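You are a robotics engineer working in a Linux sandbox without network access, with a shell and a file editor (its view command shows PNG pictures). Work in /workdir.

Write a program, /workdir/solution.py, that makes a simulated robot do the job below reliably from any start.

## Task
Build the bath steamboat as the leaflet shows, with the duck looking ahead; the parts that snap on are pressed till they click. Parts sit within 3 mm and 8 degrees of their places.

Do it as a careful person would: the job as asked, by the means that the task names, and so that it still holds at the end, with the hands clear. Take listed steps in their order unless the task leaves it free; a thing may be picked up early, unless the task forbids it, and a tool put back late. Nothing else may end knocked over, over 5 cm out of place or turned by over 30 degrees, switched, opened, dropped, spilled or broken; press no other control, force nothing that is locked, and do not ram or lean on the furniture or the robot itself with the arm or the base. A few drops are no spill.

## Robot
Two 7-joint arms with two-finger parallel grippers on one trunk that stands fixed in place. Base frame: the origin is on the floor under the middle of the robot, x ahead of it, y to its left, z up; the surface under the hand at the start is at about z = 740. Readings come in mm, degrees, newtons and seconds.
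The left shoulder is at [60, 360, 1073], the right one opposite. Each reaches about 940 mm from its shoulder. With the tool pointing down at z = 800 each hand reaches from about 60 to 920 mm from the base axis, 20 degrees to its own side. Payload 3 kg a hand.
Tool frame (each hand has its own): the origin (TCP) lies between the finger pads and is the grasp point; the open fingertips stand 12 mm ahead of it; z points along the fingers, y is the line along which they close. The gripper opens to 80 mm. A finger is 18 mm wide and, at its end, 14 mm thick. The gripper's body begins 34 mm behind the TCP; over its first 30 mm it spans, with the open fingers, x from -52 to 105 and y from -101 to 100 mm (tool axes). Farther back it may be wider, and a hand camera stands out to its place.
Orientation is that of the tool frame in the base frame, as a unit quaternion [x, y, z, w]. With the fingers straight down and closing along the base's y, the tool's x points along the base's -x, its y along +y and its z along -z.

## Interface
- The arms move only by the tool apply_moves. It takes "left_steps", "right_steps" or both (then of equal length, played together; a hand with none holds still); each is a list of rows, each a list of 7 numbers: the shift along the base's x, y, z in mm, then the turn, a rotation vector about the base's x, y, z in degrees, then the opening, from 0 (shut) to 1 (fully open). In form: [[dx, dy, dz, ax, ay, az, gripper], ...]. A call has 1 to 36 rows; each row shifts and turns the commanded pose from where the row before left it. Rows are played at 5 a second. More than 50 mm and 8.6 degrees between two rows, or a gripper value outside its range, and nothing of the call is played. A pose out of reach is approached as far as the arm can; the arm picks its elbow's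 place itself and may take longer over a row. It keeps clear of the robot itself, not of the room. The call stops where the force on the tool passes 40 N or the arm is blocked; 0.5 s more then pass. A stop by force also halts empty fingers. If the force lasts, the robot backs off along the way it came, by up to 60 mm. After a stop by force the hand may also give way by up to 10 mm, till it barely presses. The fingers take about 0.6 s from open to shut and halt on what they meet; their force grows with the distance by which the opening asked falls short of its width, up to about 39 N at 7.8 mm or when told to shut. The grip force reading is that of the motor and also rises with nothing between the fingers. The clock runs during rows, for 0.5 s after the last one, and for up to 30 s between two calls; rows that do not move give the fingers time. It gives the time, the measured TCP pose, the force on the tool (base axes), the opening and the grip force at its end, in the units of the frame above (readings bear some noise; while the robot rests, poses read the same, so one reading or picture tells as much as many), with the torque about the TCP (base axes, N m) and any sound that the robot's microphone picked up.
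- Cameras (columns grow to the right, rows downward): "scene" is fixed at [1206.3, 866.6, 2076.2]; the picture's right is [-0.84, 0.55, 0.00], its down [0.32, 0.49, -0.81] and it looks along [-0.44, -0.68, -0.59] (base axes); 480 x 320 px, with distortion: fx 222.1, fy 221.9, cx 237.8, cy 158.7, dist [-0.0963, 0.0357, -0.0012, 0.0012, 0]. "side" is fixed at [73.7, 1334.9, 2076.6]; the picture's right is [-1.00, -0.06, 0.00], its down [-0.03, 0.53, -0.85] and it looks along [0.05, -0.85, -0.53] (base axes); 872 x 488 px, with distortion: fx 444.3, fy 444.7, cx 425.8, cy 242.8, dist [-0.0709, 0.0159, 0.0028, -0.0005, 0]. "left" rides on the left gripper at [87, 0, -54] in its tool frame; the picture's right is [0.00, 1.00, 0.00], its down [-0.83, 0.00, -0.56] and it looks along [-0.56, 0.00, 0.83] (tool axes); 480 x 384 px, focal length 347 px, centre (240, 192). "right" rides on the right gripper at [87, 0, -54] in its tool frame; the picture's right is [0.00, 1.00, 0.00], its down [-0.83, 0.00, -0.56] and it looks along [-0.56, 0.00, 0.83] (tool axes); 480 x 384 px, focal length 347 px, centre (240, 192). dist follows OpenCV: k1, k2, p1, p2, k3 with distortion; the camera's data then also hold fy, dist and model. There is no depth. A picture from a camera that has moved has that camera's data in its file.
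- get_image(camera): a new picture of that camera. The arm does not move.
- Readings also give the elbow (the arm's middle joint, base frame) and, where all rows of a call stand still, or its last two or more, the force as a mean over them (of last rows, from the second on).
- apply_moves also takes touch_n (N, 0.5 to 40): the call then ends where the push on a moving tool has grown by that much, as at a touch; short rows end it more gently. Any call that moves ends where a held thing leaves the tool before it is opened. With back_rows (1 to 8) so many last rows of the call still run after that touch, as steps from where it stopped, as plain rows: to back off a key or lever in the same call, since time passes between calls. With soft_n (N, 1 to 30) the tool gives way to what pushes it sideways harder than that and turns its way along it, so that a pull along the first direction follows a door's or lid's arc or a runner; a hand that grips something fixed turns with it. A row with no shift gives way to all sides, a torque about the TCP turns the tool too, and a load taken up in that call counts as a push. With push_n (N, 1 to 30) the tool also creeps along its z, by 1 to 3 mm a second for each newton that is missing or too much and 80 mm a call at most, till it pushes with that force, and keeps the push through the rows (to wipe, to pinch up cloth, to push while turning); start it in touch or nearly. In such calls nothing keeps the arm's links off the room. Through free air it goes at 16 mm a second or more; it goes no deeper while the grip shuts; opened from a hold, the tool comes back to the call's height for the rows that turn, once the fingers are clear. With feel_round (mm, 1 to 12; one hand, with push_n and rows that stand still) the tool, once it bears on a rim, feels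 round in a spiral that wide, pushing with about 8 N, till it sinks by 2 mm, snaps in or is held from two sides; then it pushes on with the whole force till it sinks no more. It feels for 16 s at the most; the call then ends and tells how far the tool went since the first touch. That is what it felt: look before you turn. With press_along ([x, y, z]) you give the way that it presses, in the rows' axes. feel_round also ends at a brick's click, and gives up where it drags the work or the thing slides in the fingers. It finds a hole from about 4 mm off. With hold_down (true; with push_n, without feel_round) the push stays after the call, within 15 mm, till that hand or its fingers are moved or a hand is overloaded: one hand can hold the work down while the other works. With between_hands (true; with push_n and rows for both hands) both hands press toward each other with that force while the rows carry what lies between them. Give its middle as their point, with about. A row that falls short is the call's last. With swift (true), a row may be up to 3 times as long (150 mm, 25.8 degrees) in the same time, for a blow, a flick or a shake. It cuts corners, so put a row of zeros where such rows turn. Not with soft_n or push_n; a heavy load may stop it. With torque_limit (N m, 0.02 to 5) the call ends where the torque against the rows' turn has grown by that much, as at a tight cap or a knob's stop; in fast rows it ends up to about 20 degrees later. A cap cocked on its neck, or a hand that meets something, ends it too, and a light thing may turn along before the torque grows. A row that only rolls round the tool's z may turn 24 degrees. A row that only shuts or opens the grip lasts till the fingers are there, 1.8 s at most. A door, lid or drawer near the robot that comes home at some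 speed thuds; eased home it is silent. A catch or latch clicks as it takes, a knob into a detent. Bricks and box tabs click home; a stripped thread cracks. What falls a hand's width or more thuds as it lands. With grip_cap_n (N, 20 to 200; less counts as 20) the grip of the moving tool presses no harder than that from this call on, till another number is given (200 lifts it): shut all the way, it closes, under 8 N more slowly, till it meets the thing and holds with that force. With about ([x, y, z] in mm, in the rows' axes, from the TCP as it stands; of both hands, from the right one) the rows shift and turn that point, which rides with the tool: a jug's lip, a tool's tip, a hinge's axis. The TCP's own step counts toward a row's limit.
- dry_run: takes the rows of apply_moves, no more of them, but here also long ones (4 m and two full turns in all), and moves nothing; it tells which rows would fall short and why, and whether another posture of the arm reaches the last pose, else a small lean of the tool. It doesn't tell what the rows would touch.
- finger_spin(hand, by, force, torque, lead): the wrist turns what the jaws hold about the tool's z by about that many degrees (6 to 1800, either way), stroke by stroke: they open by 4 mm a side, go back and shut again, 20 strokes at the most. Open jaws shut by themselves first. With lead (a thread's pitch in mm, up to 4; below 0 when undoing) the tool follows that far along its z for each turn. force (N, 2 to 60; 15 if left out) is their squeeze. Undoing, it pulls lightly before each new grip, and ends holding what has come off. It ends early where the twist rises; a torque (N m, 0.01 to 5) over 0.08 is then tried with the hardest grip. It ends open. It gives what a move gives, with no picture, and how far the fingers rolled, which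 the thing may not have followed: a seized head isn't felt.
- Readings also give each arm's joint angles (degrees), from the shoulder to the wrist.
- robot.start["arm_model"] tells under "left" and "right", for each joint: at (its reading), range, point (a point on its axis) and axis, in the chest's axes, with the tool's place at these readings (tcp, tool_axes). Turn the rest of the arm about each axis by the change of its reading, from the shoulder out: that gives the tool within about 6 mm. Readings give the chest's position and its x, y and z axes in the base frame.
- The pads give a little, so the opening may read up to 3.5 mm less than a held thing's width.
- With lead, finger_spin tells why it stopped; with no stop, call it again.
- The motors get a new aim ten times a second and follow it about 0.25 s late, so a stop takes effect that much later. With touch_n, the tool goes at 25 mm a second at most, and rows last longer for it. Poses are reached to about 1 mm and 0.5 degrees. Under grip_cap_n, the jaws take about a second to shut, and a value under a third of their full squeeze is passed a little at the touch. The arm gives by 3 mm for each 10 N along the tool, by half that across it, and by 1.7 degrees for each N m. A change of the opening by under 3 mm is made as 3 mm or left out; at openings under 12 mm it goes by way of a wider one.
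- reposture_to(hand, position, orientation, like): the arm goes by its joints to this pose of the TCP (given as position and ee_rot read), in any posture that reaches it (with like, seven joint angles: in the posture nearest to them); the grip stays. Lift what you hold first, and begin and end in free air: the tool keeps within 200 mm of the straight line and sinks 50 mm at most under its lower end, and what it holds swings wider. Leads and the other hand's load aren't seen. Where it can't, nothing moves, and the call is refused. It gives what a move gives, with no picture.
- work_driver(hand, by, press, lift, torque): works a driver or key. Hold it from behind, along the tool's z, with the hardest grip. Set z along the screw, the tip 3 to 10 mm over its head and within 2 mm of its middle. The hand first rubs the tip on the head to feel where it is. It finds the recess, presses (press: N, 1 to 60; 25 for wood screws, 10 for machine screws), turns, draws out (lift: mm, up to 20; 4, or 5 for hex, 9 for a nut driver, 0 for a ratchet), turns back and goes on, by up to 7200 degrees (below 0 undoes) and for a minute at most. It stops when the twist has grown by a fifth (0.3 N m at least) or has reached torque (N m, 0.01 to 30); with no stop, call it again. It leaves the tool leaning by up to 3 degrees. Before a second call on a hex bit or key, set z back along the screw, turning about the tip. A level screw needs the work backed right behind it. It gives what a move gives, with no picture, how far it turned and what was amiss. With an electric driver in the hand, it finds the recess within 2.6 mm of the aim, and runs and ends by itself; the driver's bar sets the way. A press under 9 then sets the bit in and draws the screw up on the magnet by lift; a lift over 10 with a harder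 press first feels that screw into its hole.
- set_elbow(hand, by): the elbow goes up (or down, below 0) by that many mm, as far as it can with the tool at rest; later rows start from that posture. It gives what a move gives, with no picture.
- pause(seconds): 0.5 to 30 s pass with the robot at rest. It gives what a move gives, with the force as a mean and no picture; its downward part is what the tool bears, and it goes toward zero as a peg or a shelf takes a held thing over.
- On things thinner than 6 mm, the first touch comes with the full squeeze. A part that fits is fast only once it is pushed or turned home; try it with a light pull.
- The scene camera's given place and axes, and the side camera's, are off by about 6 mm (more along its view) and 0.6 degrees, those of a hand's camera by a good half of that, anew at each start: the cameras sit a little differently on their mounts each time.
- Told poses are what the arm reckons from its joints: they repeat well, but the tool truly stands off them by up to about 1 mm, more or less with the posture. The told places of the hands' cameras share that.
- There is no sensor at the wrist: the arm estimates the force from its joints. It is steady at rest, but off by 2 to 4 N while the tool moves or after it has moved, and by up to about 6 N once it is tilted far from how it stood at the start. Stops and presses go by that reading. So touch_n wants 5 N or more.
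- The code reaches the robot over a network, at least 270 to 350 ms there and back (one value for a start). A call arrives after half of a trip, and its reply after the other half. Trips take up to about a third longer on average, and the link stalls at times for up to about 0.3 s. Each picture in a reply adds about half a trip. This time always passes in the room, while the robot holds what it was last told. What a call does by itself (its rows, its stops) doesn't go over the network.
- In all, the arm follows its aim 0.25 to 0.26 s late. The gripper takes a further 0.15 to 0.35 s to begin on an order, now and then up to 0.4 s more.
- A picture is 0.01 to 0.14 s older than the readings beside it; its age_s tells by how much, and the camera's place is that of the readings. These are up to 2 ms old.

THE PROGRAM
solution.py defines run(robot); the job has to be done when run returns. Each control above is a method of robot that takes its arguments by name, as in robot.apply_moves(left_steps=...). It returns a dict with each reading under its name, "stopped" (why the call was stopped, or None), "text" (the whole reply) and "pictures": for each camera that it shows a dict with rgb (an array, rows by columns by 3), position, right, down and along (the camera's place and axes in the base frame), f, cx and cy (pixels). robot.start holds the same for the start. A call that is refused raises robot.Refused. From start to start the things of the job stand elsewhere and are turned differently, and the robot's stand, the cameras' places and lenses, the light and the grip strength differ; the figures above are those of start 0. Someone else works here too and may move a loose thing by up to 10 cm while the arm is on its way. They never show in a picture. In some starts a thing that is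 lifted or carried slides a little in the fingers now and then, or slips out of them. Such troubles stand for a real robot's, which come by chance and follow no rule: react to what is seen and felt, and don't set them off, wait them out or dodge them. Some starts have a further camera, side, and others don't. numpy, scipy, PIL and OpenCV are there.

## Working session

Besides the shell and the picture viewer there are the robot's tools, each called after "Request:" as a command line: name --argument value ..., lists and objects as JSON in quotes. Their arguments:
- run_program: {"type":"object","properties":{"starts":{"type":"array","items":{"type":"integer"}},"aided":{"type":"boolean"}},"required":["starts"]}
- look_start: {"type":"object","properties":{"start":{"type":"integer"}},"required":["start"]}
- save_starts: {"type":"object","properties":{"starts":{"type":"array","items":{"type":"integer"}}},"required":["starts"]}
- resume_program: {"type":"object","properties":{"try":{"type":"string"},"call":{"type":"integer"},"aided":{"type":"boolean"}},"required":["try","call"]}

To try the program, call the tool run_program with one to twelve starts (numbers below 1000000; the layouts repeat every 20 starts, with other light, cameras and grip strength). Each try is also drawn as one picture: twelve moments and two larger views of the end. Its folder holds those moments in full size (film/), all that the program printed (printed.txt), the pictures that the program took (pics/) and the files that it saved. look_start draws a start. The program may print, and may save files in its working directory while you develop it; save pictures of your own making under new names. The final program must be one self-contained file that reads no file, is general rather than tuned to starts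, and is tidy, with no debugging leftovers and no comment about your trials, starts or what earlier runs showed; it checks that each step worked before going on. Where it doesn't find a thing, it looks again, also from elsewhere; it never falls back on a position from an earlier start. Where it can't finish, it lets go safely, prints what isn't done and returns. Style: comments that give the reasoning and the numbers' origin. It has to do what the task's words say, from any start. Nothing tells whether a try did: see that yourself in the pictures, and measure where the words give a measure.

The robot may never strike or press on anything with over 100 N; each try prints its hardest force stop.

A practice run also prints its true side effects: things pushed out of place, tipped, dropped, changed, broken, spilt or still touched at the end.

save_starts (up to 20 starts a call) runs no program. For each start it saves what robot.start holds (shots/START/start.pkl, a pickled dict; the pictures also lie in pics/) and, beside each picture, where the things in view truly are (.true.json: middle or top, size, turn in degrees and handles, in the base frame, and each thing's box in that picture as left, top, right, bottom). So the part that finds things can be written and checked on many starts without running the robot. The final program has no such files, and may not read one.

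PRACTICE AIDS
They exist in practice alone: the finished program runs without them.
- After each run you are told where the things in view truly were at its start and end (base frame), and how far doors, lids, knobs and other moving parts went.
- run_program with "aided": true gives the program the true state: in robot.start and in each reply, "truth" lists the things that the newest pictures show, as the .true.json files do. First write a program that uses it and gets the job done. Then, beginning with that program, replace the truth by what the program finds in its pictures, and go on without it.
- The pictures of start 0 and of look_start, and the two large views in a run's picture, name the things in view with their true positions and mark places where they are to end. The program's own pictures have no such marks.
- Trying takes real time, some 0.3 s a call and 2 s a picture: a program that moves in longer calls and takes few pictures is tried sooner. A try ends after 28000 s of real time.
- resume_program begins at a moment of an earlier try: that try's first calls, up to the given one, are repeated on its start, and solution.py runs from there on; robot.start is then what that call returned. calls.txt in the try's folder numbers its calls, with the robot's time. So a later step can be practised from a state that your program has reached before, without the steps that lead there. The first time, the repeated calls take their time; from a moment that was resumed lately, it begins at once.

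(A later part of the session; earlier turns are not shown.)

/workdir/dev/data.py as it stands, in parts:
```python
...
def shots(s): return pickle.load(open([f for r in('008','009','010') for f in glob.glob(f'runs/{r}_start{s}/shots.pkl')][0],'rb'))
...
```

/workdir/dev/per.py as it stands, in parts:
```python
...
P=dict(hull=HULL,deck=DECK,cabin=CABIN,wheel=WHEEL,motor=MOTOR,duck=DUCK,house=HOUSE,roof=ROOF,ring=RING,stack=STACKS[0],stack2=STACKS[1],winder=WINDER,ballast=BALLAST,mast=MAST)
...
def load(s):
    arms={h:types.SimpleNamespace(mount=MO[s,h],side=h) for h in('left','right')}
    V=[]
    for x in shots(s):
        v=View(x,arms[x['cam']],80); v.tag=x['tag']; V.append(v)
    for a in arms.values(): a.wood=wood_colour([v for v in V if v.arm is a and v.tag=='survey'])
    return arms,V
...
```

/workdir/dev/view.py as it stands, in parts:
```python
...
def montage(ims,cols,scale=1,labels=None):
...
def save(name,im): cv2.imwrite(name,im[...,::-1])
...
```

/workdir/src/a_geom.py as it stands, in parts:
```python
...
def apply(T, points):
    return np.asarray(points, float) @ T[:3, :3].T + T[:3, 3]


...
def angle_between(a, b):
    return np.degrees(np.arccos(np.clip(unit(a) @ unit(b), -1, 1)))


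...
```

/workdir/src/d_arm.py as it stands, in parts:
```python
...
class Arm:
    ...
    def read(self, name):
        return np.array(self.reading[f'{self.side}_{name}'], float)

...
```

```bash
cd /workdir && cat src/c_see.py && cat src/c_seek.py
```

```text
# ======================================================================================
# Pictures, and fitting shapes to their edges
# ======================================================================================

# The hand camera's nominal pose in the tool frame (columns: right, down, along).
CAMERA = pose((86.7, 0, -53.9), Rotation.from_matrix([[0, -0.827, -0.562], [1, 0, 0], [0, -0.562, 0.827]]).as_matrix())


# What each colour may look like once the picture is balanced on the table's wood:
# the ranges of hue (degrees), saturation, brightness (the wood's is 1) and lead over the grey around.
WOOD = np.array([1.19, 1.0, 0.73])
ANY = (-999, 999)
COLOURS = dict(red=((-18, 12), (0.25, 2), (0.1, 9)), orange=((9, 35), (0.5, 2), (0.1, 9)),
               brown=((14, 28), (0.33, 2), (0.1, 9)), yellow=((34, 68), (0.5, 2), (0.1, 9)),
               green=((85, 175), (0.18, 2), (0.1, 9)), blue=((195, 240), (0.3, 2), (0.1, 9)),
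               white=(ANY, (-1, 0.19), (0.55, 9), (1.2, 999)), steel=(ANY, (-1, 0.19), (0.45, 9), (1.2, 999)),
               grey=(ANY, (-1, 0.24), (0.1, 9)), black=(ANY, ANY, (-1, 0.42)),
               wood=((24, 66), (0.23, 0.58), (0.5, 9)))
PALETTE = list(COLOURS)


def wood_colour(views):
    """The mean colour of the table top in these pictures, leaving out what is too bright to tell."""
    rgb = np.vstack([view.rgb[::4, ::4] for view in views])
    hue, saturation, value = cv2.split(cv2.cvtColor(rgb.astype('f'), cv2.COLOR_RGB2HSV))
    return np.median(rgb[(abs(hue - 42) < 18) & (abs(saturation - 0.33) < 0.22) & (abs(value - 180) < 70)], axis=0)


class View:
    """One picture with the place of its camera."""

    def __init__(self, picture, arm, opening):
        self.rgb, self.arm = picture['rgb'], arm
        axes = np.array([picture['right'], picture['down'], picture['along']]).T
        self.told = pose(picture['position'], Rotation.from_matrix(axes).as_matrix())
        self.tool = self.told @ inv(CAMERA)
        self.screens = [(fingers(round(opening)), self.tool)]          # what is in the way of this view
        self.f, self.centre = picture['f'], np.array([picture['cx'], picture['cy']]) - 0.5
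        self.size = np.array(self.rgb.shape[1::-1])
        # Colour counts for more than brightness, since shadows change the brightness alone.
        rgb = np.sqrt(self.rgb.astype('f') / 255 + 0.02)
        grey = rgb.mean(2, keepdims=True)
        self.tones = cv2.GaussianBlur(grey + 2.0 * (rgb - grey), (0, 0), 0.6)

    @property
    def camera(self):
        return self.told @ self.arm.mount

    def match(self):
        """For each colour: how well each pixel matches it, from 0 to 1."""
        rgb = (self.rgb * WOOD / WOOD[0] / self.arm.wood).astype('f')
        # In sunlight red and then green run into their ceiling; they are made up as if for wood.
        clipped = (self.rgb > 248) & (self.rgb[..., 2:] < 245)
        for k in (1, 0):
            rgb[..., k] = np.maximum(rgb[..., k], clipped[..., k] * rgb[..., k + 1] * WOOD[k] / WOOD[k + 1])
        hue, saturation, value = cv2.split(cv2.cvtColor(cv2.GaussianBlur(rgb, (0, 0), 0.6), cv2.COLOR_RGB2HSV))
        # Steel and white differ from the grey tray by being brighter than the grey around them.
        window = (int(70 * self.scale(self.on_level(self.centre, TABLE)[0])) | 1,) * 2
        grey = np.float32(saturation < 0.22)
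        lead = value * (cv2.blur(grey, window) + 0.3) / (cv2.blur(value * grey, window) + 0.12)
        channels = (hue + 60) % 360 - 60 - 6 * clipped[..., 0], saturation + 0.07 * clipped[..., 1], value, lead
        return {name: np.prod([np.clip(np.minimum(x - low, high - x) / blur + 0.5, 0, 1, dtype='f')
                               for x, (low, high), blur in zip(channels, ranges, (4, 0.1, 0.3, 0.2))], axis=0)
                for name, ranges in COLOURS.items()}

    def scale(self, point):
        """Pixels for each mm at this point."""
        return self.f / max(apply(inv(self.camera), point)[2], 1.0)

    def paint(self, things, size=None, origin=0, zoom=1.0):
        """Draws things (shape, pose), far solids first; a pixel gets 1 + its colour's number.

        This is done three times as fine, since a polygon's border pixels are all filled."""
        canvas = np.zeros(3 * np.array(size or self.rgb.shape[:2]), np.uint8)
        for shape, T in things:
            local = apply(inv(self.camera) @ T, shape.corners)
            pixels = (local[:, :2] / np.maximum(local[:, 2:], 5.0) * self.f + self.centre - origin) * zoom
            outlines = np.split(np.int32(16 * (3 * pixels + 1)), shape.splits)
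            for k in np.argsort(-np.linalg.norm(apply(T, shape.centres) - self.camera[:3, 3], axis=1)):
                cv2.fillConvexPoly(canvas, cv2.convexHull(outlines[k]), 1 + PALETTE.index(shape.colours[k]), shift=4)
        return canvas[1::3, 1::3]

    def project(self, points):
        local = apply(inv(self.camera), points)
        return local[..., :2] / np.maximum(local[..., 2:], 1e-3) * self.f + self.centre

    def shows(self, pixels, border=3):
        return ((pixels > border) & (pixels < self.size - 1 - border)).all(-1)

    def on_level(self, pixels, z):
        """Where the rays through these pixels meet the height z."""
        rays = np.c_[(np.reshape(pixels, (-1, 2)) - self.centre) / self.f, np.ones(np.size(pixels) // 2)]
        rays = rays @ self.camera[:3, :3].T
        return self.camera[:3, 3] + rays * ((z - self.camera[2, 3]) / np.minimum(rays[:, 2], -1e-3))[:, None]


def sample(image, pixels):
    flat = pixels.reshape(len(pixels), -1, 2).astype('f')
    values = cv2.remap(image, flat, None, cv2.INTER_LINEAR, borderMode=cv2.BORDER_REPLICATE)
    return values.reshape(pixels.shape[:-1] + image.shape[2:])


class Edges:
    """The edges that a shape shows in a view, and the steps of colour found across them."""

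    def __init__(self, view, shape, T, reach, screens=(), most=500):
        edge, eye = shape.edge, apply(inv(T), view.camera[:3, 3])
        to_eye = unit(eye - edge['point'])
        front1, front2 = (edge['n1'] * to_eye).sum(1), (edge['n2'] * to_eye).sum(1)
        outline = (front1 > 0) != (front2 > 0)
        crease = edge['sharp'] & (np.minimum(front1, front2) > 0.15)
        index = np.flatnonzero((outline | crease) & view.shows(view.project(apply(T, edge['point']))))
        stride = max(1, len(index) // most)
        index = index[::stride]
        index = index[~shape.hides(eye, edge['point'][index])]
        for other, place in screens:
            to_other = inv(place) @ T
            index = index[~other.hides(apply(to_other, eye), apply(to_other, edge['point'][index]))]
        self.view, self.index, self.local, self.outline = view, index, edge['point'][index], outline[index]
        self.pixel = view.project(apply(T, self.local))
        along = view.project(apply(T, self.local + 0.1 * edge['along'][index])) - self.pixel
        self.length = np.linalg.norm(along, axis=1) * 10 * edge['length'][index] * stride       # px of edge
        along = unit(along)
        outward = view.project(apply(T, self.local + 0.1 * (edge['n1'] + edge['n2'])[index])) - self.pixel
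        self.normal = along[:, ::-1] * [1, -1]
        self.normal *= np.where((self.normal * outward).sum(1) < 0, -1, 1)[:, None]
        self.offset, self.strength = np.zeros((2, len(index), 1))
        if len(index):
            self._find_steps(along, int(np.ceil(reach)))

    def _find_steps(self, along, reach):
        """Keeps the three strongest steps on each normal, to a fraction of a pixel."""
        across = np.arange(-reach - 2, reach + 3)
        grid = (self.pixel[:, None, None] + across[:, None, None] * self.normal[:, None, None]
                + np.array([-1.5, 0, 1.5])[:, None] * along[:, None, None])
        profile = sample(self.view.tones, grid).mean(2)
        slope = np.linalg.norm(profile[:, 2:] - profile[:, :-2], axis=2)
        before, here, after = slope[:, :-2], slope[:, 1:-1], slope[:, 2:]
        peak = np.where((here >= before) & (here > after), here, 0)
        fine = across[2:-2] + 0.5 * (before - after) / np.minimum(before - 2 * here + after, -1e-6)
        best = np.argsort(-peak, axis=1)[:, :3]
        peak = np.take_along_axis(peak, best, 1)
        self.offset = np.where(peak > 0, np.take_along_axis(fine, best, 1), 0)
        # Grain makes steps of about 0.02, a real edge 0.1 and more.
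        self.strength = peak ** 2 / (peak ** 2 + 0.07 ** 2) * np.sqrt(peak / (peak[:, :1] + 1e-6))

    def misses(self, T, spread):
        """For the pose T: how far each edge is from the step it likely belongs to (px), and how surely."""
        moved = ((self.view.project(apply(T, self.local)) - self.pixel) * self.normal).sum(1)
        miss = self.offset - moved[:, None]
        odds = self.strength * np.exp(-0.5 * (miss / spread) ** 2)
        total = odds.sum(1) + 1e-9
        return (odds * miss).sum(1) / total, total / (total + 0.3)

    def slopes(self, T):
        """Pixels along the normals for each mm that the points move, and the points themselves."""
        world = apply(T, self.local)
        local = apply(inv(self.view.camera), world)
        depth = local[:, 2:]
        rate = np.c_[self.normal, -(self.normal * local[:, :2]).sum(1) / depth[:, 0]] * self.view.f / depth
        return rate @ self.view.camera[:3, :3].T, world


def step_slopes(rate, points, origin):
    """Pixels for each of the six parts of a step about origin (see nudge)."""
    return np.c_[rate, np.radians(np.cross(points - origin, rate))]


@functools.lru_cache(None)
def fingers(opening):
    return Shape(finger_solids(opening), spacing=100)


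def fit(shape, T, views, prior, reaches, others=(), arm=None):
    """Moves the shape till its edges lie on those in the pictures.

    prior(T) gives what is known besides, as (slopes, misses) in units of its own doubt. `reaches` are the
    distances (mm) that are searched, one after the other; `others` are things (shape, pose) that may hide it.
    The arm's reckoning is off by up to 1 mm with its posture, so each view but the first may be shifted a bit.
    With an arm, the place of that arm's camera on its mount is fitted as well.
    Gives the pose and, for each view, the share of the edges that were found in it."""
    slips = np.zeros((len(views), 3))
    doubt = np.r_[3, 3, 6, 0.4, 0.4, 0.4, [0.01] * 3, [0.3 if arm else 0.6] * (slips.size - 3)]     # mount, views
    for reach in reaches:
        edges = []
        for view, slip in zip(views, slips):
            pixels = max(reach * view.scale(apply(T, shape.middle)), 2.0)
            edges.append((Edges(view, shape, shift(*slip) @ T, pixels, [*view.screens, *others]), 0.4 * pixels))
        for _ in range(4):
            slopes, misses = prior(T)
            off = np.r_[difference(arm.mount, np.eye(4)) if arm else np.zeros(6), slips.ravel()]
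            rows = [np.c_[slopes, np.zeros((len(misses), len(doubt))), misses],
                    np.c_[np.zeros((len(doubt), 6)), np.diag(1 / doubt), -off / doubt]]
            for k, (edge, spread) in enumerate(edges):
                miss, sure = edge.misses(shift(*slips[k]) @ T, spread)
                rate, points = edge.slopes(T)
                camera = edge.view.camera
                mount = -step_slopes(rate, points, camera[:3, 3]) @ np.kron(np.eye(2), camera[:3, :3]) * bool(arm)
                # Neighbours err alike: 12 px of edge count as one measurement.
                weight = np.sqrt(sure * edge.length / 12) / (0.2 + 0.5 * spread)
                rows.append(np.c_[step_slopes(rate, points, T[:3, 3]), mount, np.kron(np.eye(len(views))[k], rate), miss]
                            * weight[:, None])
            rows = np.vstack(rows)
            step = np.linalg.solve(rows[:, :-1].T @ rows[:, :-1], rows[:, :-1].T @ rows[:, -1])
            T, slips = nudge(T, step[:6]), slips + step[12:].reshape(-1, 3)
            if arm:
                arm.mount = arm.mount @ nudge(np.eye(4), step[6:12])
    return T, np.array([edge.length @ edge.misses(shift(*slip) @ T, 1.0)[1] / max(edge.length.sum(), 10)
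                        for (edge, _), slip in zip(edges, slips)])


def near(T0, doubt, frame=None):
    """A prior for fit(): the pose is T0, give or take `doubt` (mm and degrees, along the frame's axes)."""
    slopes = np.kron(np.eye(2), (T0 if frame is None else frame)[:3, :3].T) / np.array(doubt, float)[:, None]
    return lambda T: (slopes, slopes @ difference(T0, T))


# ======================================================================================
# Finding parts
# ======================================================================================

def resting(T0, shape, floor):
    """A prior for fit(): the shape is about at T0, lies on the floor, and is level if it stands or can roll.

    Both give way if the pictures disagree, as for a part that leans on a rim."""
    loose = near(T0, [20, 20, 10, 15, 15, 20])

    def prior(T):
        corners = apply(T, shape.corners)
        above = corners[:, 2] - floor(corners)
        lowest = above.argmin()
        axis = T[:3, 2]
        stands = abs(axis[2]) > 0.9
        askew = np.degrees(np.cross(axis, unit(axis * (Z if stands else X + Y))))
        weights = 1 / np.hypot([0.7, 0.6, 0.6], [0.2 * above[lowest], *[0.3 * np.linalg.norm(askew)] * 2])
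        weights[1:] *= stands or shape.round
        slopes = np.vstack([step_slopes(Z[None], corners[[lowest]], T[:3, 3]), np.eye(6)[3:5]])
        return (np.vstack([loose(T)[0], slopes * weights[:, None]]),
                np.r_[loose(T)[1], np.r_[-above[lowest], askew[:2]] * weights])
    return prior


class Evidence:
    """How much each pixel of a view speaks for each colour of a part: the log of how much likelier
    it is as that colour than as a sample of its surroundings. What other things cover counts a bit against."""

    def __init__(self, view, part, others, scale):
        self.view, self.part = view, part
        self.open = cv2.dilate(view.paint([*view.screens, *others]), np.ones((3, 3))) == 0
        window = (int(4 * part.radius * scale) | 1,) * 2
        self.maps = {}
        for colour in set(part.colours):
            match = view.match[colour]
            stray = 0.25 if colour == 'steel' else 0.1           # steel may mirror anything
            odds = ((1 - stray) * match + stray) / (0.7 * cv2.blur(match * self.open, window) + 0.3)
            self.maps[1 + PALETTE.index(colour)] = np.where(self.open, np.log(odds), -0.1).astype('f')

    def weigh(self, T):
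        """For the part at T: the evidence (in mm² of sure pixels), the share of pixels that match, and the share seen."""
        view, part = self.view, self.part
        painted = view.paint([(part, T)])
        scale = view.scale(apply(T, part.middle))
        total = sum(values[painted == label].sum() for label, values in self.maps.items())
        matched = sum(view.match[PALETTE[label - 1]][(painted == label) & self.open].sum() for label in self.maps)
        seen = np.count_nonzero(painted[self.open])
        inside = view.shows(view.project(apply(T, part.corners)), 0).mean()
        return total / scale ** 2, matched / max(seen, 1), inside * seen / max(np.count_nonzero(painted), 1)

    def seeds(self, scale):
        """The pixels around which the part's colours gather, as (strength, pixel). All of them beat one alone."""
        spread = min(0.45 * self.part.radius, 25) * scale
        density = sum(np.sqrt(cv2.GaussianBlur(np.maximum(values, 0), (0, 0), spread, borderType=cv2.BORDER_CONSTANT))
                      for label, values in self.maps.items() if PALETTE[label - 1] != 'black')
        peaks = (density == cv2.dilate(density, np.ones((int(3 * spread) | 1,) * 2))) & (density > 0.3)
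        return [(density[v, u], np.array([u, v], float)) for v, u in zip(*np.nonzero(peaks))]

    def guesses(self, pixel, floor):
        """Tries the part at every rest and heading around the pixel. Gives the best few as (odds, pose)."""
        view, part = self.view, self.part
        spot = view.on_level(pixel, TABLE + 15)[0]
        half, slack = 26, 14                             # px of a drawing, in which the part's radius is 22
        zoom = 22 / (part.radius * view.scale(spot))
        warp = np.c_[np.eye(2) * zoom, half + slack - pixel * zoom]
        around = {label: cv2.warpAffine(cv2.GaussianBlur(values, (0, 0), 0.4 / zoom), warp,
                                        (2 * (half + slack) + 1,) * 2, borderValue=-0.1)
                  for label, values in self.maps.items()}
        found = []
        for number, rest in enumerate(part.rests):
            height = -apply(rest, part.corners - part.middle)[:, 2].min()
            middle = view.on_level(pixel, floor(spot[None])[0] + height)[0]
            folds = sum(np.allclose((rest @ twin)[2, :3], rest[2, :3]) for twin in part.twins)
            tries = []
            for yaw in np.arange(0, 360 / folds, 10):
                T = shift(*middle) @ turn(Z, yaw) @ rest @ shift(*-part.middle)
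                drawn = view.paint([(part, T)], (2 * half + 1,) * 2, pixel - half / zoom, zoom)
                sums = sum(cv2.matchTemplate(values, (drawn == label).astype('f'), cv2.TM_CCORR)
                           for label, values in around.items())
                _, best, _, at = cv2.minMaxLoc(sums)
                moved = view.on_level(pixel + (np.array(at) - slack) / zoom, middle[2])[0] - middle
                tries.append((best, 1.0 if number < part.usual else 0.35, shift(*moved) @ T))
            sums = np.array([best for best, _, _ in tries])
            found += [tries[k] for k in np.flatnonzero((sums >= np.roll(sums, 1)) & (sums >= np.roll(sums, -1)))]
        found.sort(key=lambda guess: -guess[0] * guess[1])
        return [(odds, T) for best, odds, T in found[:6] if best > max(0.6 * found[0][0], 20)]


def off_centre(view, point):
    """How far out in the picture a point is: 0 in the middle, 1 at the border or behind a finger."""
    to_tool = inv(view.tool)
    behind = view.screens[0][0].hides(apply(to_tool, view.camera[:3, 3]), apply(to_tool, [point]), shrink=-3)[0]
    return max(abs(view.project(point) / view.size * 2 - 1).max(), behind)


def search(part, views, others, floor, allowed):
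    """Looks for a part in these views, wherever allowed(point). Gives its likeliest pose, or None."""
    seeds, evidence = [], {}
    for view in views:
        scale = view.scale(view.on_level(view.centre, TABLE)[0])
        evidence[view] = Evidence(view, part, others, scale)
        for density, pixel in evidence[view].seeds(scale):
            spot = view.on_level(pixel, TABLE + 15)[0]
            if allowed(spot) and off_centre(view, spot) < min(off_centre(v, spot) for v in views) + 0.1:
                seeds.append((density, pixel, view))
    best, found = 0, None
    for _, pixel, view in sorted(seeds, key=lambda seed: -seed[0])[:12]:
        for odds, T in evidence[view].guesses(pixel, floor):
            showing = [view] + [v for v in views if v is not view and off_centre(v, apply(T, part.middle)) < 0.85]
            T, edges = fit(part, T, showing, resting(T, part, floor), (3 + part.radius / 12, 4, 2.5, 1.5), others)
            amount, matched, seen = evidence[view].weigh(T)
            quality = odds * amount * edges.mean() ** 2
            if quality > best and edges[0] > 0.48 and matched > 0.5 and seen > 0.4 and allowed(apply(T, part.middle)):
                best, found = quality, T
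    return found
```

```bash
cd /workdir && cat src/c_table.py && cat src/d_arm.py && cat dev/e6.py
```

```text
# ======================================================================================
# The table and what stands on it
# ======================================================================================

class Grid:
    """A map of the arms' reach on the table; its rows run along x, its columns along y."""
    LOW, HIGH = np.array([340, -820]), np.array([1160, 820])

    def __init__(self, cell):
        self.cell, self.size = cell, tuple((self.HIGH - self.LOW) // cell)

    def index(self, points):
        at = np.clip(np.rint((np.asarray(points)[..., :2] - self.LOW) / self.cell), 0, np.subtract(self.size, 1))
        return at[..., 0].astype(int), at[..., 1].astype(int)

    def points(self, z):
        xy = np.moveaxis(np.indices(self.size), 0, -1) * self.cell + self.LOW
        return np.dstack([xy, np.full(self.size, z)])

    def polygon(self, points):
        """The cells inside the convex hull of these points."""
        outline = cv2.convexHull(np.int32(16 * (points[:, 1::-1] - self.LOW[::-1]) / self.cell))
        return cv2.fillConvexPoly(np.zeros(self.size, np.uint8), outline, 1, shift=4) > 0

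    def disc(self, radius):
        return cv2.getStructuringElement(cv2.MORPH_ELLIPSE, (2 * round(radius / self.cell) + 1,) * 2)

    def grown(self, mask, by):
        return (cv2.dilate if by > 0 else cv2.erode)(np.uint8(mask), self.disc(abs(by))) > 0


COARSE, FINE = Grid(4), Grid(1)


class Table:
    """What stays put: the table top, the two trays, and tall things at the back such as the leaflet."""

    def __init__(self, views, hull):
        wood, seen, *floors = self._plan_views(views, ['wood', None, *TRAYS])
        self.trays = [self._find_tray(views, rim, colour, wood) for rim, colour in zip(TRAYS.values(), floors)]
        outlines = [apply(T, rim.corners) for rim, T in self.trays]
        trays = COARSE.polygon(outlines[0]) | COARSE.polygon(outlines[1])
        places = COARSE.points(TABLE)
        _, patches, sizes, _ = cv2.connectedComponentsWithStats(np.uint8(COARSE.grown((wood > 0.5) | trays, -8)))
        top = places[patches == 1 + sizes[1:, cv2.CC_STAT_AREA].argmax()]
        self.top = COARSE.polygon(np.vstack([top, top + 300 * X]))
        # Whatever is big, not wood and runs on out of sight is taken to rise like the leaflet: at 70 degrees.
        strange = self.top & (cv2.medianBlur(np.uint8(wood > 0.5), 9) == 0) & (seen > 0.5)
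        strange &= ~COARSE.grown(trays | COARSE.polygon(apply(hull, HULL.corners)), 12)
        strange = COARSE.grown(COARSE.grown(strange, -12), 12)
        _, patches = cv2.connectedComponents(np.uint8(strange))
        beyond = COARSE.grown((seen < 0.5) & (places[..., 0] > np.vstack(outlines)[:, 0].max()), 8)
        self.tall = np.maximum.accumulate(strange & np.isin(patches, patches[beyond]))
        rise = np.cumsum(self.tall, 0) * COARSE.cell * np.tan(np.radians(70))
        rise = cv2.dilate(np.minimum(rise, 280).astype('f'), np.ones((1, 9)))
        self.heights = TABLE + cv2.resize(rise, FINE.size[::-1], interpolation=cv2.INTER_NEAREST)
        for rim, T in self.trays:
            self.heights[FINE.polygon(apply(T, rim.corners))] = TABLE + TRAY_FLOOR
            raise_heights(self.heights, rim, T)
        # Things are put down only on bare table that is well in sight, not far from the trays.
        self.bare = self.top & ~trays & ~self.tall & COARSE.grown(COARSE.polygon(np.vstack(outlines)), 56)

    @staticmethod
    def _plan_views(views, colours):
        """Maps of these colours (None: of what is seen at all), each place from the view most nearly above it."""
        places = COARSE.points(TABLE + TRAY_FLOOR)
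        maps, nearest = np.zeros((len(colours), *COARSE.size), 'f'), np.full(COARSE.size, np.inf)
        for view in views:
            pixels = view.project(places)
            distance = np.linalg.norm(places - view.camera[:3, 3], axis=2)
            better = view.shows(pixels) & (sample(view.paint(view.screens), pixels) == 0) & (distance < nearest)
            nearest[better] = distance[better]
            for plan, colour in zip(maps, colours):
                plan[better] = sample(cv2.blur(view.match[colour], (3, 3)), pixels)[better] if colour else 1
        return maps

    @staticmethod
    def _find_tray(views, rim, colour, wood):
        """The tray is where its colour lies inside its outline, and wood outside."""
        guesses, across = [], np.moveaxis(np.indices((121, 121)) - 60, 0, -1) * COARSE.cell
        for yaw in range(-45, 45, 2):
            out = (abs(across @ turn(Z, yaw)[:2, :2]) - rim.corners.max(0)[:2]).max(2)
            score = (cv2.filter2D(colour, -1, np.float32(abs(out + 12) < 12), borderType=cv2.BORDER_CONSTANT)
                     + cv2.filter2D(wood, -1, np.float32(abs(out - 12) < 12), borderType=cv2.BORDER_CONSTANT))
            guesses.append((score.max(), yaw, COARSE.points(TABLE).reshape(-1, 3)[score.argmax()]))
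        _, yaw, place = max(guesses, key=lambda guess: guess[0])
        T = shift(*place) @ turn(Z, yaw)
        views = sorted(views, key=lambda view: off_centre(view, place))[:3]
        return rim, fit(rim, T, views, near(T, [20, 20, 0.05, 0.02, 0.02, 5]), (10, 6, 3, 2))[0]

    def floor(self, points):
        """The height of the table, or of a tray's floor, under these points."""
        on_tray = [(abs(apply(inv(T), points)[:, :2]) < rim.corners.max(0)[:2] - 2).all(1) for rim, T in self.trays]
        return TABLE + TRAY_FLOOR * np.any(on_tray, axis=0)

    def holds(self, point):
        """Whether a part can lie here."""
        return self.top[COARSE.index(point)] and not self.tall[COARSE.index(point)]


def raise_heights(heights, shape, T):
    """Enters the upper side of a shape into a map of heights."""
    planes = shape.planes @ inv(T)
    for solid, faces in zip(shape.solids, np.split(planes, shape.plane_start[1:])):
        corners = apply(T, solid)
        (i0, i1), (j0, j1) = FINE.index([corners.min(0) - 1, corners.max(0) + 1])
        xy = np.moveaxis(np.mgrid[i0:i1 + 1, j0:j1 + 1], 0, -1) + FINE.LOW
        roofs = faces[faces[:, 2] > 0.05]
        top = np.minimum((-(xy @ roofs[:, :2].T + roofs[:, 3]) / roofs[:, 2]).min(2), corners[:, 2].max())
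        sides = ConvexHull(corners[:, :2]).equations
        inside = (xy @ sides[:, :2].T + sides[:, 2]).max(2) < 0.3
        patch = heights[i0:i1 + 1, j0:j1 + 1]
        patch[inside] = np.maximum(patch, np.maximum(top, corners[:, 2].min()))[inside]
# ======================================================================================
# The arms: kinematics and moves
# ======================================================================================

DOWN = pose(axes=np.diag([-1.0, 1.0, -1.0]))       # fingers down, camera toward the robot
WIDEST = 80.0                                      # the gripper's full opening


class Trouble(Exception):
    """A step has not worked out; whoever catches this looks again and tries anew."""


class Chain:
    """An arm's joints, from the model that the robot gives."""

    def __init__(self, model, chest):
        self.at = np.array(model['at'])
        self.low, self.high = np.array(model['range']).T
        self.axes, self.points = unit(model['axis']), apply(chest, model['point'])
        self.tool = chest @ pose(model['tcp'], Rotation.from_matrix(np.array(model['tool_axes']).T).as_matrix())
        self.cross = np.array([np.cross(np.eye(3), axis) for axis in self.axes])
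        self.shoulder = self.points[0]

    def forward(self, joints):
        """For rows of joint angles: the tool's poses, and each joint's axis and a point on it."""
        angle = np.radians(joints - self.at)[..., None, None]
        turns = np.eye(3) + np.sin(angle) * self.cross + (1 - np.cos(angle)) * (self.cross @ self.cross)
        R, p = np.eye(3), np.zeros(3)
        axes, points = np.zeros((2, len(joints), 7, 3))
        for j in range(7):
            axes[:, j], points[:, j] = R @ self.axes[j], R @ self.points[j] + p
            R = R @ turns[:, j]
            p = points[:, j] - R @ self.points[j]
        T = np.tile(np.eye(4), (len(joints), 1, 1))
        T[:, :3, :3], T[:, :3, 3] = R @ self.tool[:3, :3], R @ self.tool[:3, 3] + p
        return T, axes, points

    def solve(self, goals, rounds=25):
        """Joint angles with the elbow up for each of the goals, and the miss (mm) that is left.

        Damped least squares. The last joint turns freely here; room() tells if it is in range."""
        joints = np.tile([0.0, 30, 0, 100, 0, 50, 0], (len(goals), 1))
        joints[:, 0] = self.axes[0, 2] * heading((goals[:, :3, 3] - self.shoulder).T)
        T, axes, _ = self.forward(joints)
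        joints[:, 6] = np.degrees(np.arctan2((np.cross(T[:, :3, 1], goals[:, :3, 1]) * axes[:, 6]).sum(1),
                                             (T[:, :3, 1] * goals[:, :3, 1]).sum(1)))
        lever = 200                                  # mm that a radian of the tool's turn counts for
        for _ in range(rounds):
            T, axes, points = self.forward(joints)
            twist = np.radians(rotvec(goals[:, :3, :3] @ T[:, :3, :3].transpose(0, 2, 1)))
            miss = np.c_[goals[:, :3, 3] - T[:, :3, 3], lever * twist]
            size = np.linalg.norm(miss, axis=1)
            if size.max() < 0.1:
                break
            J = np.concatenate([np.cross(axes, T[:, None, :3, 3] - points), lever * axes], axis=2)
            damping = (20 + 0.1 * size ** 2)[:, None, None] * np.eye(6)
            step = np.degrees(J @ np.linalg.solve(J.transpose(0, 2, 1) @ J + damping, miss[..., None]))[..., 0]
            joints += step / np.maximum(1, abs(step).max(1, keepdims=True) / 25)
            joints[:, :6] = np.clip(joints[:, :6], self.low[:6], self.high[:6])
        middle = (self.low[6] + self.high[6]) / 2
        joints[:, 6] = (joints[:, 6] - middle + 180) % 360 - 180 + middle
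        return joints, size

    def room(self, joints):
        """Degrees that the tightest joint has left to its limit."""
        return np.minimum(joints - self.low, self.high - joints).min(-1)


class Arm:
    """One arm with its gripper and camera."""

    def __init__(self, robot, side):
        self.robot, self.side, self.reading = robot, side, robot.start
        chest = pose(robot.start['chest position'], np.transpose(robot.start['chest axes']))
        self.chain = Chain(robot.start['arm_model'][side], chest)
        self.opening = float(self.read('grip_width'))
        self.heard = []
        self.mount = np.eye(4)                       # the camera's true pose in its told frame
        # The tool's told place and the camera's disagree by about a millimetre. All that is
        # seen is in the camera's terms, so the tool's readings are brought into these.
        self.offsets = []

    def read(self, name):
        return np.array(self.reading[f'{self.side}_{name}'], float)

    @property
    def offset(self):
        return np.median(self.offsets[-5:], axis=0) if self.offsets else np.zeros(3)

    @property
    def tool(self):
        return pose(self.read('position') + self.offset, Rotation.from_quat(self.read('ee_rot')).as_matrix())

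    def look(self):
        view = View(self.robot.get_image(camera=self.side)['pictures'][self.side], self, self.read('grip_width'))
        self.offsets.append(view.tool[:3, 3] - self.read('position'))
        return view

    def _note(self, reply):
        self.reading = reply
        self.heard += str(reply.get('heard', '')).replace(',', ' ').split()
        return reply['stopped']

    def play(self, way, rest=0, **options):
        """Goes through the poses, one a row, and stands for `rest` rows. Gives why it stopped, if so."""
        way = [self.tool, *way]
        steps = [difference(b, a) for a, b in zip(way, way[1:])] + [np.zeros(6)] * rest
        rows = [[*map(float, step), self.opening / WIDEST] for step in steps]
        for first in range(0, len(rows), 36):
            stopped = self._note(self.robot.apply_moves(**{self.side + '_steps': rows[first:first + 36]}, **options))
            if stopped:
                return stopped
        return None

    def go(self, goal, step=30, **options):
        """In a straight line, by `step` mm a row."""
        return self.play(line(self.tool, goal, step), **options)

    def settle(self, goal, within=0.6):
        """Closes in on a goal nearby. The joints stick by about 0.5 mm, so this is tried thrice at most."""
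        for _ in range(3):
            distance, angle = gap(self.tool, goal)
            if distance < within and angle < within:
                return
            stopped = self.go(goal, step=15, rest=1)
            if stopped:
                raise Trouble(stopped)
        if max(gap(self.tool, goal)) > 2.5:
            raise Trouble('the arm falls short of its goal')

    def set_opening(self, width):
        self.opening = float(np.clip(width, 0, WIDEST))
        return self.play([], rest=1)

    def reposture(self, goal, joints):
        self._note(self.robot.reposture_to(hand=self.side, position=(goal[:3, 3] - self.offset).tolist(),
                                           orientation=Rotation.from_matrix(goal[:3, :3]).as_quat().tolist(),
                                           like=joints.tolist()))

    def way_to(self, goal, joints):
        """A straight way to the goal, on which the hand turns as it would if the joints went
        straight to theirs. The shortest turn could wind the wrist into its limit."""
        start, now = self.tool, self.read('joint angles')
        part = np.linspace(0, 1, 2 + int(max(gap(start, goal)[0] / 15, abs(joints - now).max() / 4)))
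        way = self.chain.forward(now + part[:, None] * (joints - now))[0]
        early, late = difference(start, way[0]), difference(goal, way[-1])
        way = np.array([nudge(T, (1 - t) * early + t * late) for T, t in zip(way, part)])
        way[:, :3, 3] = start[:3, 3] + part[:, None] * (goal[:3, 3] - start[:3, 3])
        return way


def line(start, goal, step):
    """Poses from start (left out) to goal, `step` mm or 8 degrees apart at most (a row may turn 8.6)."""
    distance, angle = gap(start, goal)
    count = int(max(distance / step, angle / 8)) + 1
    return [nudge(start, difference(goal, start) * (k + 1) / count) for k in range(count)]


def paced(way, step=40):
    """Thins out a close-set way (its start is left out) to rows of `step` mm or 8 degrees."""
    way = [way[0]] + [T for a, b in zip(way, way[1:]) for T in line(a, b, step / 8)]
    rows, last = [], way[0]
    for T, following in zip(way[1:], way[2:]):
        distance, angle = gap(last, following)
        if distance > step or angle > 8.3:
            rows.append(last := T)
    return rows + [way[-1]]
import pickle
np.set_printoptions(precision=1,suppress=True,linewidth=200)
def aim(t,yaw,pitch,d):
    R=turn(Z,yaw)@turn(Y,-pitch)@DOWN; return shift(*(np.array(t)-apply(R@CAMERA,[0,0,d])))@R
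def run(robot):
    shots=[]; A={s:Arm(robot,s) for s in('left','right')}; log=open('log.txt','w'); truth={}
    def fly(a,T):
        q,e=a.chain.solve(T[None]); way=a.way_to(T,q[0]); way[1:-1,2,3]=np.maximum(way[1:-1,2,3],880)
        st=a.play(paced(list(way)),rest=1); print(a.side,T[:3,3],e,q[0].round(),a.read('joint angles').round(),np.array(gap(a.tool,T)),a.reading['time'],file=log)
        if st: print(st)
    def look(a,tag):
        r=robot.get_image(camera=a.side); shots.append(dict(r['pictures'][a.side],tag=tag,cam=a.side,T=a.tool,width=80,truth=r['truth']))
        for t in r['truth']: truth[t['name'],tuple(t['centre'])]=t
    def park(a): fly(a,shift(420,540*(1 if a.side=='left' else -1),1020)@DOWN)
    def best(a,c,d,tilts):
        C=np.array([aim(c,y,p,d) for y,p in tilts]); q,e=a.chain.solve(C); return C[np.argmin(e+np.maximum(0,20-a.chain.room(q))+np.arange(len(C))*.01)]
    for a in A.values(): a.opening=80; park(a)
    for s,sg in(('left',1),('right',-1)):
        a=A[s]
        for x,y in((720,500),(720,290),(720,80)):
            fly(a,aim((x,sg*y,740),90*sg,-34,360)); look(a,'survey')
        things=list(truth.values()); h=[t for t in things if t['name']=='boat hull'][0]['centre']
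        az=heading(np.array(h)-a.chain.shoulder)
        for yaw,p,d in((az+90*sg,0,260),(az,0,260),(az-80*sg,0,260)):
            fly(a,best(a,h,d,[(yaw,p),(yaw,p+15),(yaw,p-15),(az,p+15)])); look(a,'hull')
        for t in things:
            if t['name'] in(('wing winder','ballast bar') if sg>0 else ('flag mast','duck captain')):
                c=t['centre']; az=heading(np.array(c)-a.chain.shoulder)
                fly(a,best(a,c,165,[(az,0),(az,15),(az,30)])); look(a,t['name'])
                if t['name']!='ballast bar': fly(a,best(a,c,185,[(az+160,-30),(az+180,-34),(az-160,-30),(az+180,-50),(az,30)])); look(a,t['name'])
        park(a)
    pickle.dump(shots,open('shots.pkl','wb'))
```

```bash
cd /workdir && cat dev/per.py dev/t_survey.py dev/data.py dev/view.py && ls runs | tail -5 && ls tmp | head -50
```

```text
import types
exec(open('dev/data.py').read())
for f in('src/a_geom.py','src/b_parts.py','src/c_see.py','src/c_seek.py','src/c_table.py'): exec(open(f).read())
P=dict(hull=HULL,deck=DECK,cabin=CABIN,wheel=WHEEL,motor=MOTOR,duck=DUCK,house=HOUSE,roof=ROOF,ring=RING,stack=STACKS[0],stack2=STACKS[1],winder=WINDER,ballast=BALLAST,mast=MAST)
allT=pickle.load(open('tmp/truth.pkl','rb')); MO=pickle.load(open('tmp/mounts.pkl','rb'))
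def load(s):
    arms={h:types.SimpleNamespace(mount=MO[s,h],side=h) for h in('left','right')}
    V=[]
    for x in shots(s):
        v=View(x,arms[x['cam']],80); v.tag=x['tag']; V.append(v)
    for a in arms.values(): a.wood=wood_colour([v for v in V if v.arm is a and v.tag=='survey'])
    return arms,V
def err(n,T,s):
    p=P[n]; c=apply(T,p.middle); best=None
    for k,t in allT[s]:
        if k==n.rstrip('2'):
            d=c-t['centre']
            if best is None or np.linalg.norm(d)<np.linalg.norm(best[0]): best=(d,t)
    d,t=best
    yaw=heading(T[:3,0]); tilt=angle_between(T[:3,2],Z)
    return d,yaw,t['yaw'],tilt,t['tilt']
def overlay(v,shape,T,screens=(),out=240,pad=10):
    e=Edges(v,shape,T,3,[*v.screens,*screens],5000)
    c=v.project(apply(T,shape.corners)); lo,hi=np.maximum(c.min(0),0),np.minimum(c.max(0),v.size); m=(lo+hi)/2; r=max((hi-lo).max()/2,5)+pad
    k=out/(2*r); A=np.array([[k,0,-(m[0]-r)*k],[0,k,-(m[1]-r)*k]])
    im=(255*(cv2.warpAffine(v.rgb,A,(out,out),flags=cv2.INTER_CUBIC)/255.)**.8).astype(np.uint8)
    _,w=e.misses(T,.8)
    for p,q in zip(e.pixel,w): cv2.circle(im,tuple(np.int32((p-(m-r))*k*8)),7,(0,255,0) if q>.3 else (255,0,255),-1,cv2.LINE_AA,3)
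    return im
exec(open('dev/per.py').read())
from multiprocessing import Pool
cv2.setNumThreads(1)
def judge(n,T,s,tol=4,atol=12):
    p=P[n]; d,y,ty,tl,ttl=err(n,T,s); dy=(y-ty+180)%360-180; f=len(p.twins) if not p.round and n!='ballast' else 2
    bad=np.linalg.norm(d)>tol or (abs(tl-ttl)>atol and n!='ballast') or (not p.round and abs((dy+180/f)%(360/f)-180/f)>atol)
    return bad,f'{s} {n:7s} d{d.round(1)} y{dy:4.0f} t{tl:3.0f}/{ttl} roll{np.degrees(np.arcsin(T[2,0])):4.0f}'
def one(s):
    arms,V=load(s); SV=[v for v in V if v.tag=='survey']; out=[];res={};t0=time.time();ims=[]
    H=search(HULL,SV,[],lambda p:np.full(len(p),TABLE),lambda p:True)
    tb=Table(SV,H); others=[*tb.trays]
    for n,p in P.items():
        T=H if n=='hull' else search(p,SV,others,tb.floor,tb.holds)
        if T is None: out.append(f'{s} {n} none'); continue
        bad,o=judge(n,T,s)
        if bad: out.append(o)
        others.append((p,T)); res[n]=T
    for n,tag in (('winder','wing winder'),('ballast','ballast bar'),('duck','duck captain'),('mast','flag mast')):
        vs=[v for v in V if v.tag==tag]; p=P[n]; oth=[o for o in others if o[0] is not p]; c=apply(res[n],p.middle)
        T=res[n]; old=[v for v in SV if off_centre(v,c)<.85]
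        T,e=fit(p,T,vs[:1]+old,resting(T,p,tb.floor),(6,4,2.5,1.5,1),oth); b2,o2=judge(n,T,s,2.8,4)
        m=Evidence(vs[0],p,oth,2).weigh(T)[1]
        if b2 or e[0]<.55 or m<.6: out.append(f'close {o2} {e} {m:.2f}')
        res[n]=T
        if n in('duck','mast'): ims.append(overlay(vs[0],p,T,oth))
    return s,out,res,time.time()-t0,ims
if __name__=='__main__':
    A={};I=[]
    with Pool(2) as pool:
        for s,out,res,t,ims in pool.imap(one,eval(sys.argv[1])):
            A[s]=res; I+=ims
            for o in out: print(o)
    print('time',t); pickle.dump(A,open('tmp/found.pkl','wb')); save('tmp/v.png',montage(I,8,1,[i//2 for i in range(len(I))]))
import pickle,sys,glob,os,time
sys.path.insert(0,'dev')
from view import montage,save
import numpy as np
np.set_printoptions(precision=2,suppress=True,linewidth=200)
NAMES={'boat hull':'hull','ballast bar':'ballast','clockwork motor':'motor','paddle wheel':'wheel','flag mast':'mast','life ring':'ring','wing winder':'winder','boat deck':'deck','boat cabin':'cabin','smokestack':'stack','wheelhouse':'house','wheelhouse roof':'roof','duck captain':'duck','boat tray':'blue tray','boat fittings tray':'grey tray','steamboat leaflet':'leaflet'}
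def shots(s): return pickle.load(open([f for r in('008','009','010') for f in glob.glob(f'runs/{r}_start{s}/shots.pkl')][0],'rb'))
def truths(S):
    T={}
    for s in S:
        for t in s['truth'] or []:
            k=(NAMES.get(t['name'],t['name']),)+tuple(t['centre'])
            if not any(o[0]==k[0] and np.abs(np.array(o[1:])-k[1:]).max()<4 for o in T): T[k]=t
    return [(k[0],t) for k,t in T.items()]
import pickle,sys,numpy as np,cv2
def montage(ims,cols,scale=1,labels=None):
    ims=[cv2.resize(i,None,fx=scale,fy=scale,interpolation=cv2.INTER_CUBIC if scale>=1 else cv2.INTER_AREA) for i in ims]
    h=max(i.shape[0] for i in ims); w=max(i.shape[1] for i in ims)
    rows=(len(ims)+cols-1)//cols
    W=np.zeros((rows*h,cols*w,3),np.uint8)
    for k,i in enumerate(ims):
        y,x=k//cols*h,k%cols*w; W[y:y+i.shape[0],x:x+i.shape[1]]=i
        if labels: cv2.putText(W,str(labels[k]),(x+3,y+14),0,0.5,(0,0,0),3); cv2.putText(W,str(labels[k]),(x+3,y+14),0,0.5,(255,255,255),1)
    return W
def save(name,im): cv2.imwrite(name,im[...,::-1])
if __name__=='__main__':
    S=pickle.load(open(sys.argv[1]+'/shots.pkl','rb'))
    idx=eval(sys.argv[2]) if len(sys.argv)>2 and sys.argv[2]!='all' else range(len(S))
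    cols=int(sys.argv[3]) if len(sys.argv)>3 else 4
    sc=float(sys.argv[4]) if len(sys.argv)>4 else 1
    save('tmp/v.png',montage([S[i]['rgb'] for i in idx],cols,sc,[f"{i} {S[i]['tag']}" for i in idx]))
010_start15
010_start16
010_start17
010_start18
010_start19
a.png
b.png
col.pkl
fit1.pkl
fit2.pkl
found.pkl
mL0.png
mL1.png
mR0.png
mR1.png
mounts.pkl
t.py
t2.py
truth.pkl
v.png
```

View /workdir/start0/pics/000_side.png

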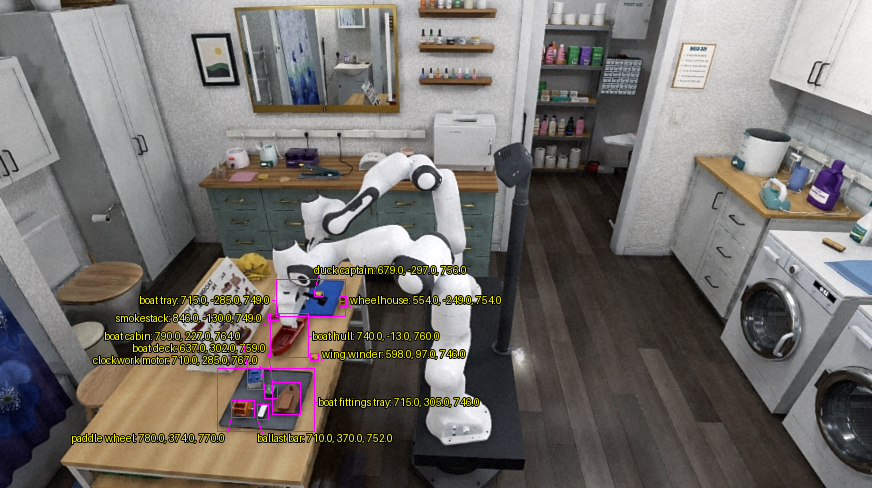

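```bash
cd /workdir && ls runs/003_start0/pics | head; cat > tmp/t.py <<'E'
exec(open('dev/per.py').read())
F=pickle.load(open('tmp/found.pkl','rb'))
for s in sorted(F):
    o=[]
    for n,T in F[s].items():
        c=apply(T,P[n].middle); tl=angle_between(T[:3,2],Z)
        o.append(f"{n[:4]}({c[0]:.0f},{c[1]:.0f}{'' if tl<5 or n=='wheel' else ',t%.0f'%tl})")
    print(s,' '.join(o))
E
python3 tmp/t.py
```

```text
000_left.json
000_left.png
000_right.json
000_right.png
000_scene.json
000_scene.png
000_side.json
000_side.png
003_right.json
003_right.png
0 hull(739,-13) deck(636,303) cabi(789,227) whee(779,375) moto(709,286) duck(679,-296,t100) hous(554,-248) roof(752,-347) ring(740,-266) stac(845,-129,t90) stac(838,-204,t90) wind(597,97,t103) ball(709,370) mast(853,-366,t95)
1 hull(688,-71) deck(626,330) cabi(877,311) whee(776,379) moto(755,264) duck(726,-440,t107) hous(746,-254) roof(758,-366) ring(604,-255) stac(828,-210,t90) stac(863,-288,t90) wind(606,155,t104) ball(707,376) mast(852,-392,t95)
2 hull(711,51) deck(638,303) cabi(777,262) whee(781,374) moto(711,285) duck(635,-441,t108) hous(770,-440) roof(717,-363) ring(680,-245) stac(914,-254,t90) stac(823,-132,t90) wind(679,205,t102) ball(550,335) mast(826,-354,t95)
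3 hull(770,-4) deck(637,302) cabi(806,224) whee(781,374) moto(711,285) duck(699,-370,t98) hous(773,-217) roof(562,-299) ring(783,-451) stac(829,-212,t90) stac(837,-283,t90) wind(721,236,t103) ball(706,413,t99) mast(862,-332,t77)
4 hull(758,-62) deck(686,202) cabi(849,128) whee(829,273) moto(759,184) duck(777,-543,t108) hous(764,-314) roof(666,-486) ring(677,-368) stac(940,-374,t90) stac(841,-378,t90) wind(759,119) ball(760,270) mast(908,-480,t73)
5 hull(702,-90) deck(630,200) cabi(894,199) whee(773,271) moto(702,183) duck(710,-473,t99) hous(709,-314) roof(662,-401) ring(603,-361) stac(865,-355,t90) stac(857,-294,t90) wind(702,117) ball(704,267) mast(923,-481,t95)
6 hull(697,-4) deck(635,302) cabi(786,294) whee(778,376) moto(709,286) duck(657,-447,t108) hous(612,-274) roof(691,-368) ring(666,-273) stac(864,-133,t90) stac(900,-236,t90) wind(593,155,t104) ball(551,364) mast(824,-340,t95)
7 hull(704,135) deck(636,400) cabi(783,356) whee(782,466) moto(708,380) duck(709,-274,t101) hous(702,-127) roof(597,-199) ring(610,-124) stac(830,-201,t90) stac(787,-182,t90) wind(749,286,t102) ball(551,402,t5) mast(918,-185,t94)
8 hull(719,-61) deck(638,252) cabi(795,247) whee(782,324) moto(711,234) duck(753,-432,t99) hous(722,-304) roof(669,-441) ring(602,-312) stac(845,-185,t90) stac(816,-221,t90) wind(726,161,t103) ball(640,351) mast(849,-358,t85)
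9 hull(713,-84) deck(638,205) cabi(786,185) whee(780,281) moto(712,190) duck(753,-393,t101) hous(741,-339) roof(686,-420) ring(658,-329) stac(873,-278,t90) stac(824,-306,t90) wind(714,125) ball(709,275) mast(815,-476,t94)
10 hull(748,-31) deck(686,301) cabi(840,251) whee(829,375) moto(759,285) duck(740,-390,t101) hous(777,-257) roof(668,-386) ring(611,-279) stac(931,-286,t90) stac(879,-260,t90) wind(666,151,t102) ball(760,370) mast(857,-330,t95)
11 hull(714,-119) deck(638,253) cabi(806,245) whee(781,325) moto(711,235) duck(610,-446,t85) hous(731,-267) roof(756,-500) ring(635,-264) stac(903,-279,t90) stac(788,-227,t90) wind(711,170) ball(711,320) mast(869,-370,t79)
12 hull(734,29) deck(639,352) cabi(792,269) whee(784,426) moto(713,336) duck(639,-384,t87) hous(702,-167) roof(667,-270) ring(642,-198) stac(817,-151,t90) stac(814,-226,t90) wind(713,270) ball(713,420) mast(911,-309,t96)
13 hull(737,7) deck(640,295) cabi(790,278) whee(780,373) moto(714,281) duck(632,-302,t98) hous(788,-306) roof(648,-395) ring(556,-212) stac(880,-228,t90) stac(820,-171,t90) wind(716,216) ball(869,329) mast(855,-318,t95)
14 hull(687,-36) deck(638,252) cabi(791,201) whee(781,325) moto(711,235) duck(606,-387,t101) hous(773,-425) roof(742,-343) ring(669,-285) stac(866,-313,t90) stac(825,-243,t90) wind(614,150,t105) ball(543,249) mast(832,-432,t97)
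15 hull(684,55) deck(635,353) cabi(789,301) whee(780,426) moto(710,325) duck(563,-283,t81) hous(722,-218) roof(717,-280) ring(632,-183) stac(909,-247,t90) stac(823,-78,t90) wind(546,261,t102) ball(679,462) mast(811,-296,t94)
16 hull(706,-70) deck(636,202) cabi(903,200) whee(779,274) moto(709,185) duck(747,-558,t104) hous(751,-348) roof(602,-491) ring(636,-314) stac(873,-351,t90) stac(823,-287,t90) wind(776,149,t102) ball(563,271) mast(832,-425,t96)
17 hull(734,-39) deck(636,251) cabi(805,183) whee(780,323) moto(728,236) duck(602,-447,t86) hous(719,-298) roof(762,-416) ring(654,-302) stac(853,-175,t90) stac(824,-241,t90) wind(740,179,t105) ball(710,319) mast(861,-405,t95)
18 hull(688,18) deck(637,303) cabi(790,251) whee(781,375) moto(710,286) duck(603,-307,t100) hous(727,-235) roof(699,-423) ring(666,-212) stac(827,-230,t90) stac(787,-295,t90) wind(605,212,t103) ball(710,371) mast(866,-341,t80)
19 hull(692,-85) deck(638,214) cabi(786,148) whee(787,272) moto(709,191) duck(625,-502,t89) hous(750,-332) roof(671,-594) ring(676,-322) stac(879,-383,t90) stac(803,-292,t90) wind(599,113,t104) ball(717,275) mast(836,-480,t98)
```

```bash
cd /workdir && cat > tmp/t.py <<'E'
exec(open('dev/per.py').read())
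import json
im=cv2.imread('runs/003_start0/pics/003_right.png')[...,::-1]
S=shots(4); 
ims=[im]+[x['rgb'] for x in S if x['tag']=='survey'][3:6]
save('tmp/v.png',montage(ims,2,1.5))
E
python3 tmp/t.py; ls runs; ls runs/007_start0
```

```text
002_start1
003_start0
004_start0
005_start0
006_start0
007_start0
008_start4
009_start0
009_start1
009_start10
009_start2
009_start3
009_start5
009_start6
009_start7
009_start8
009_start9
010_start11
010_start12
010_start13
010_start14
010_start15
010_start16
010_start17
010_start18
010_start19
calls.txt
film
film.png
pics
printed.txt
shots.pkl
solution.py
```

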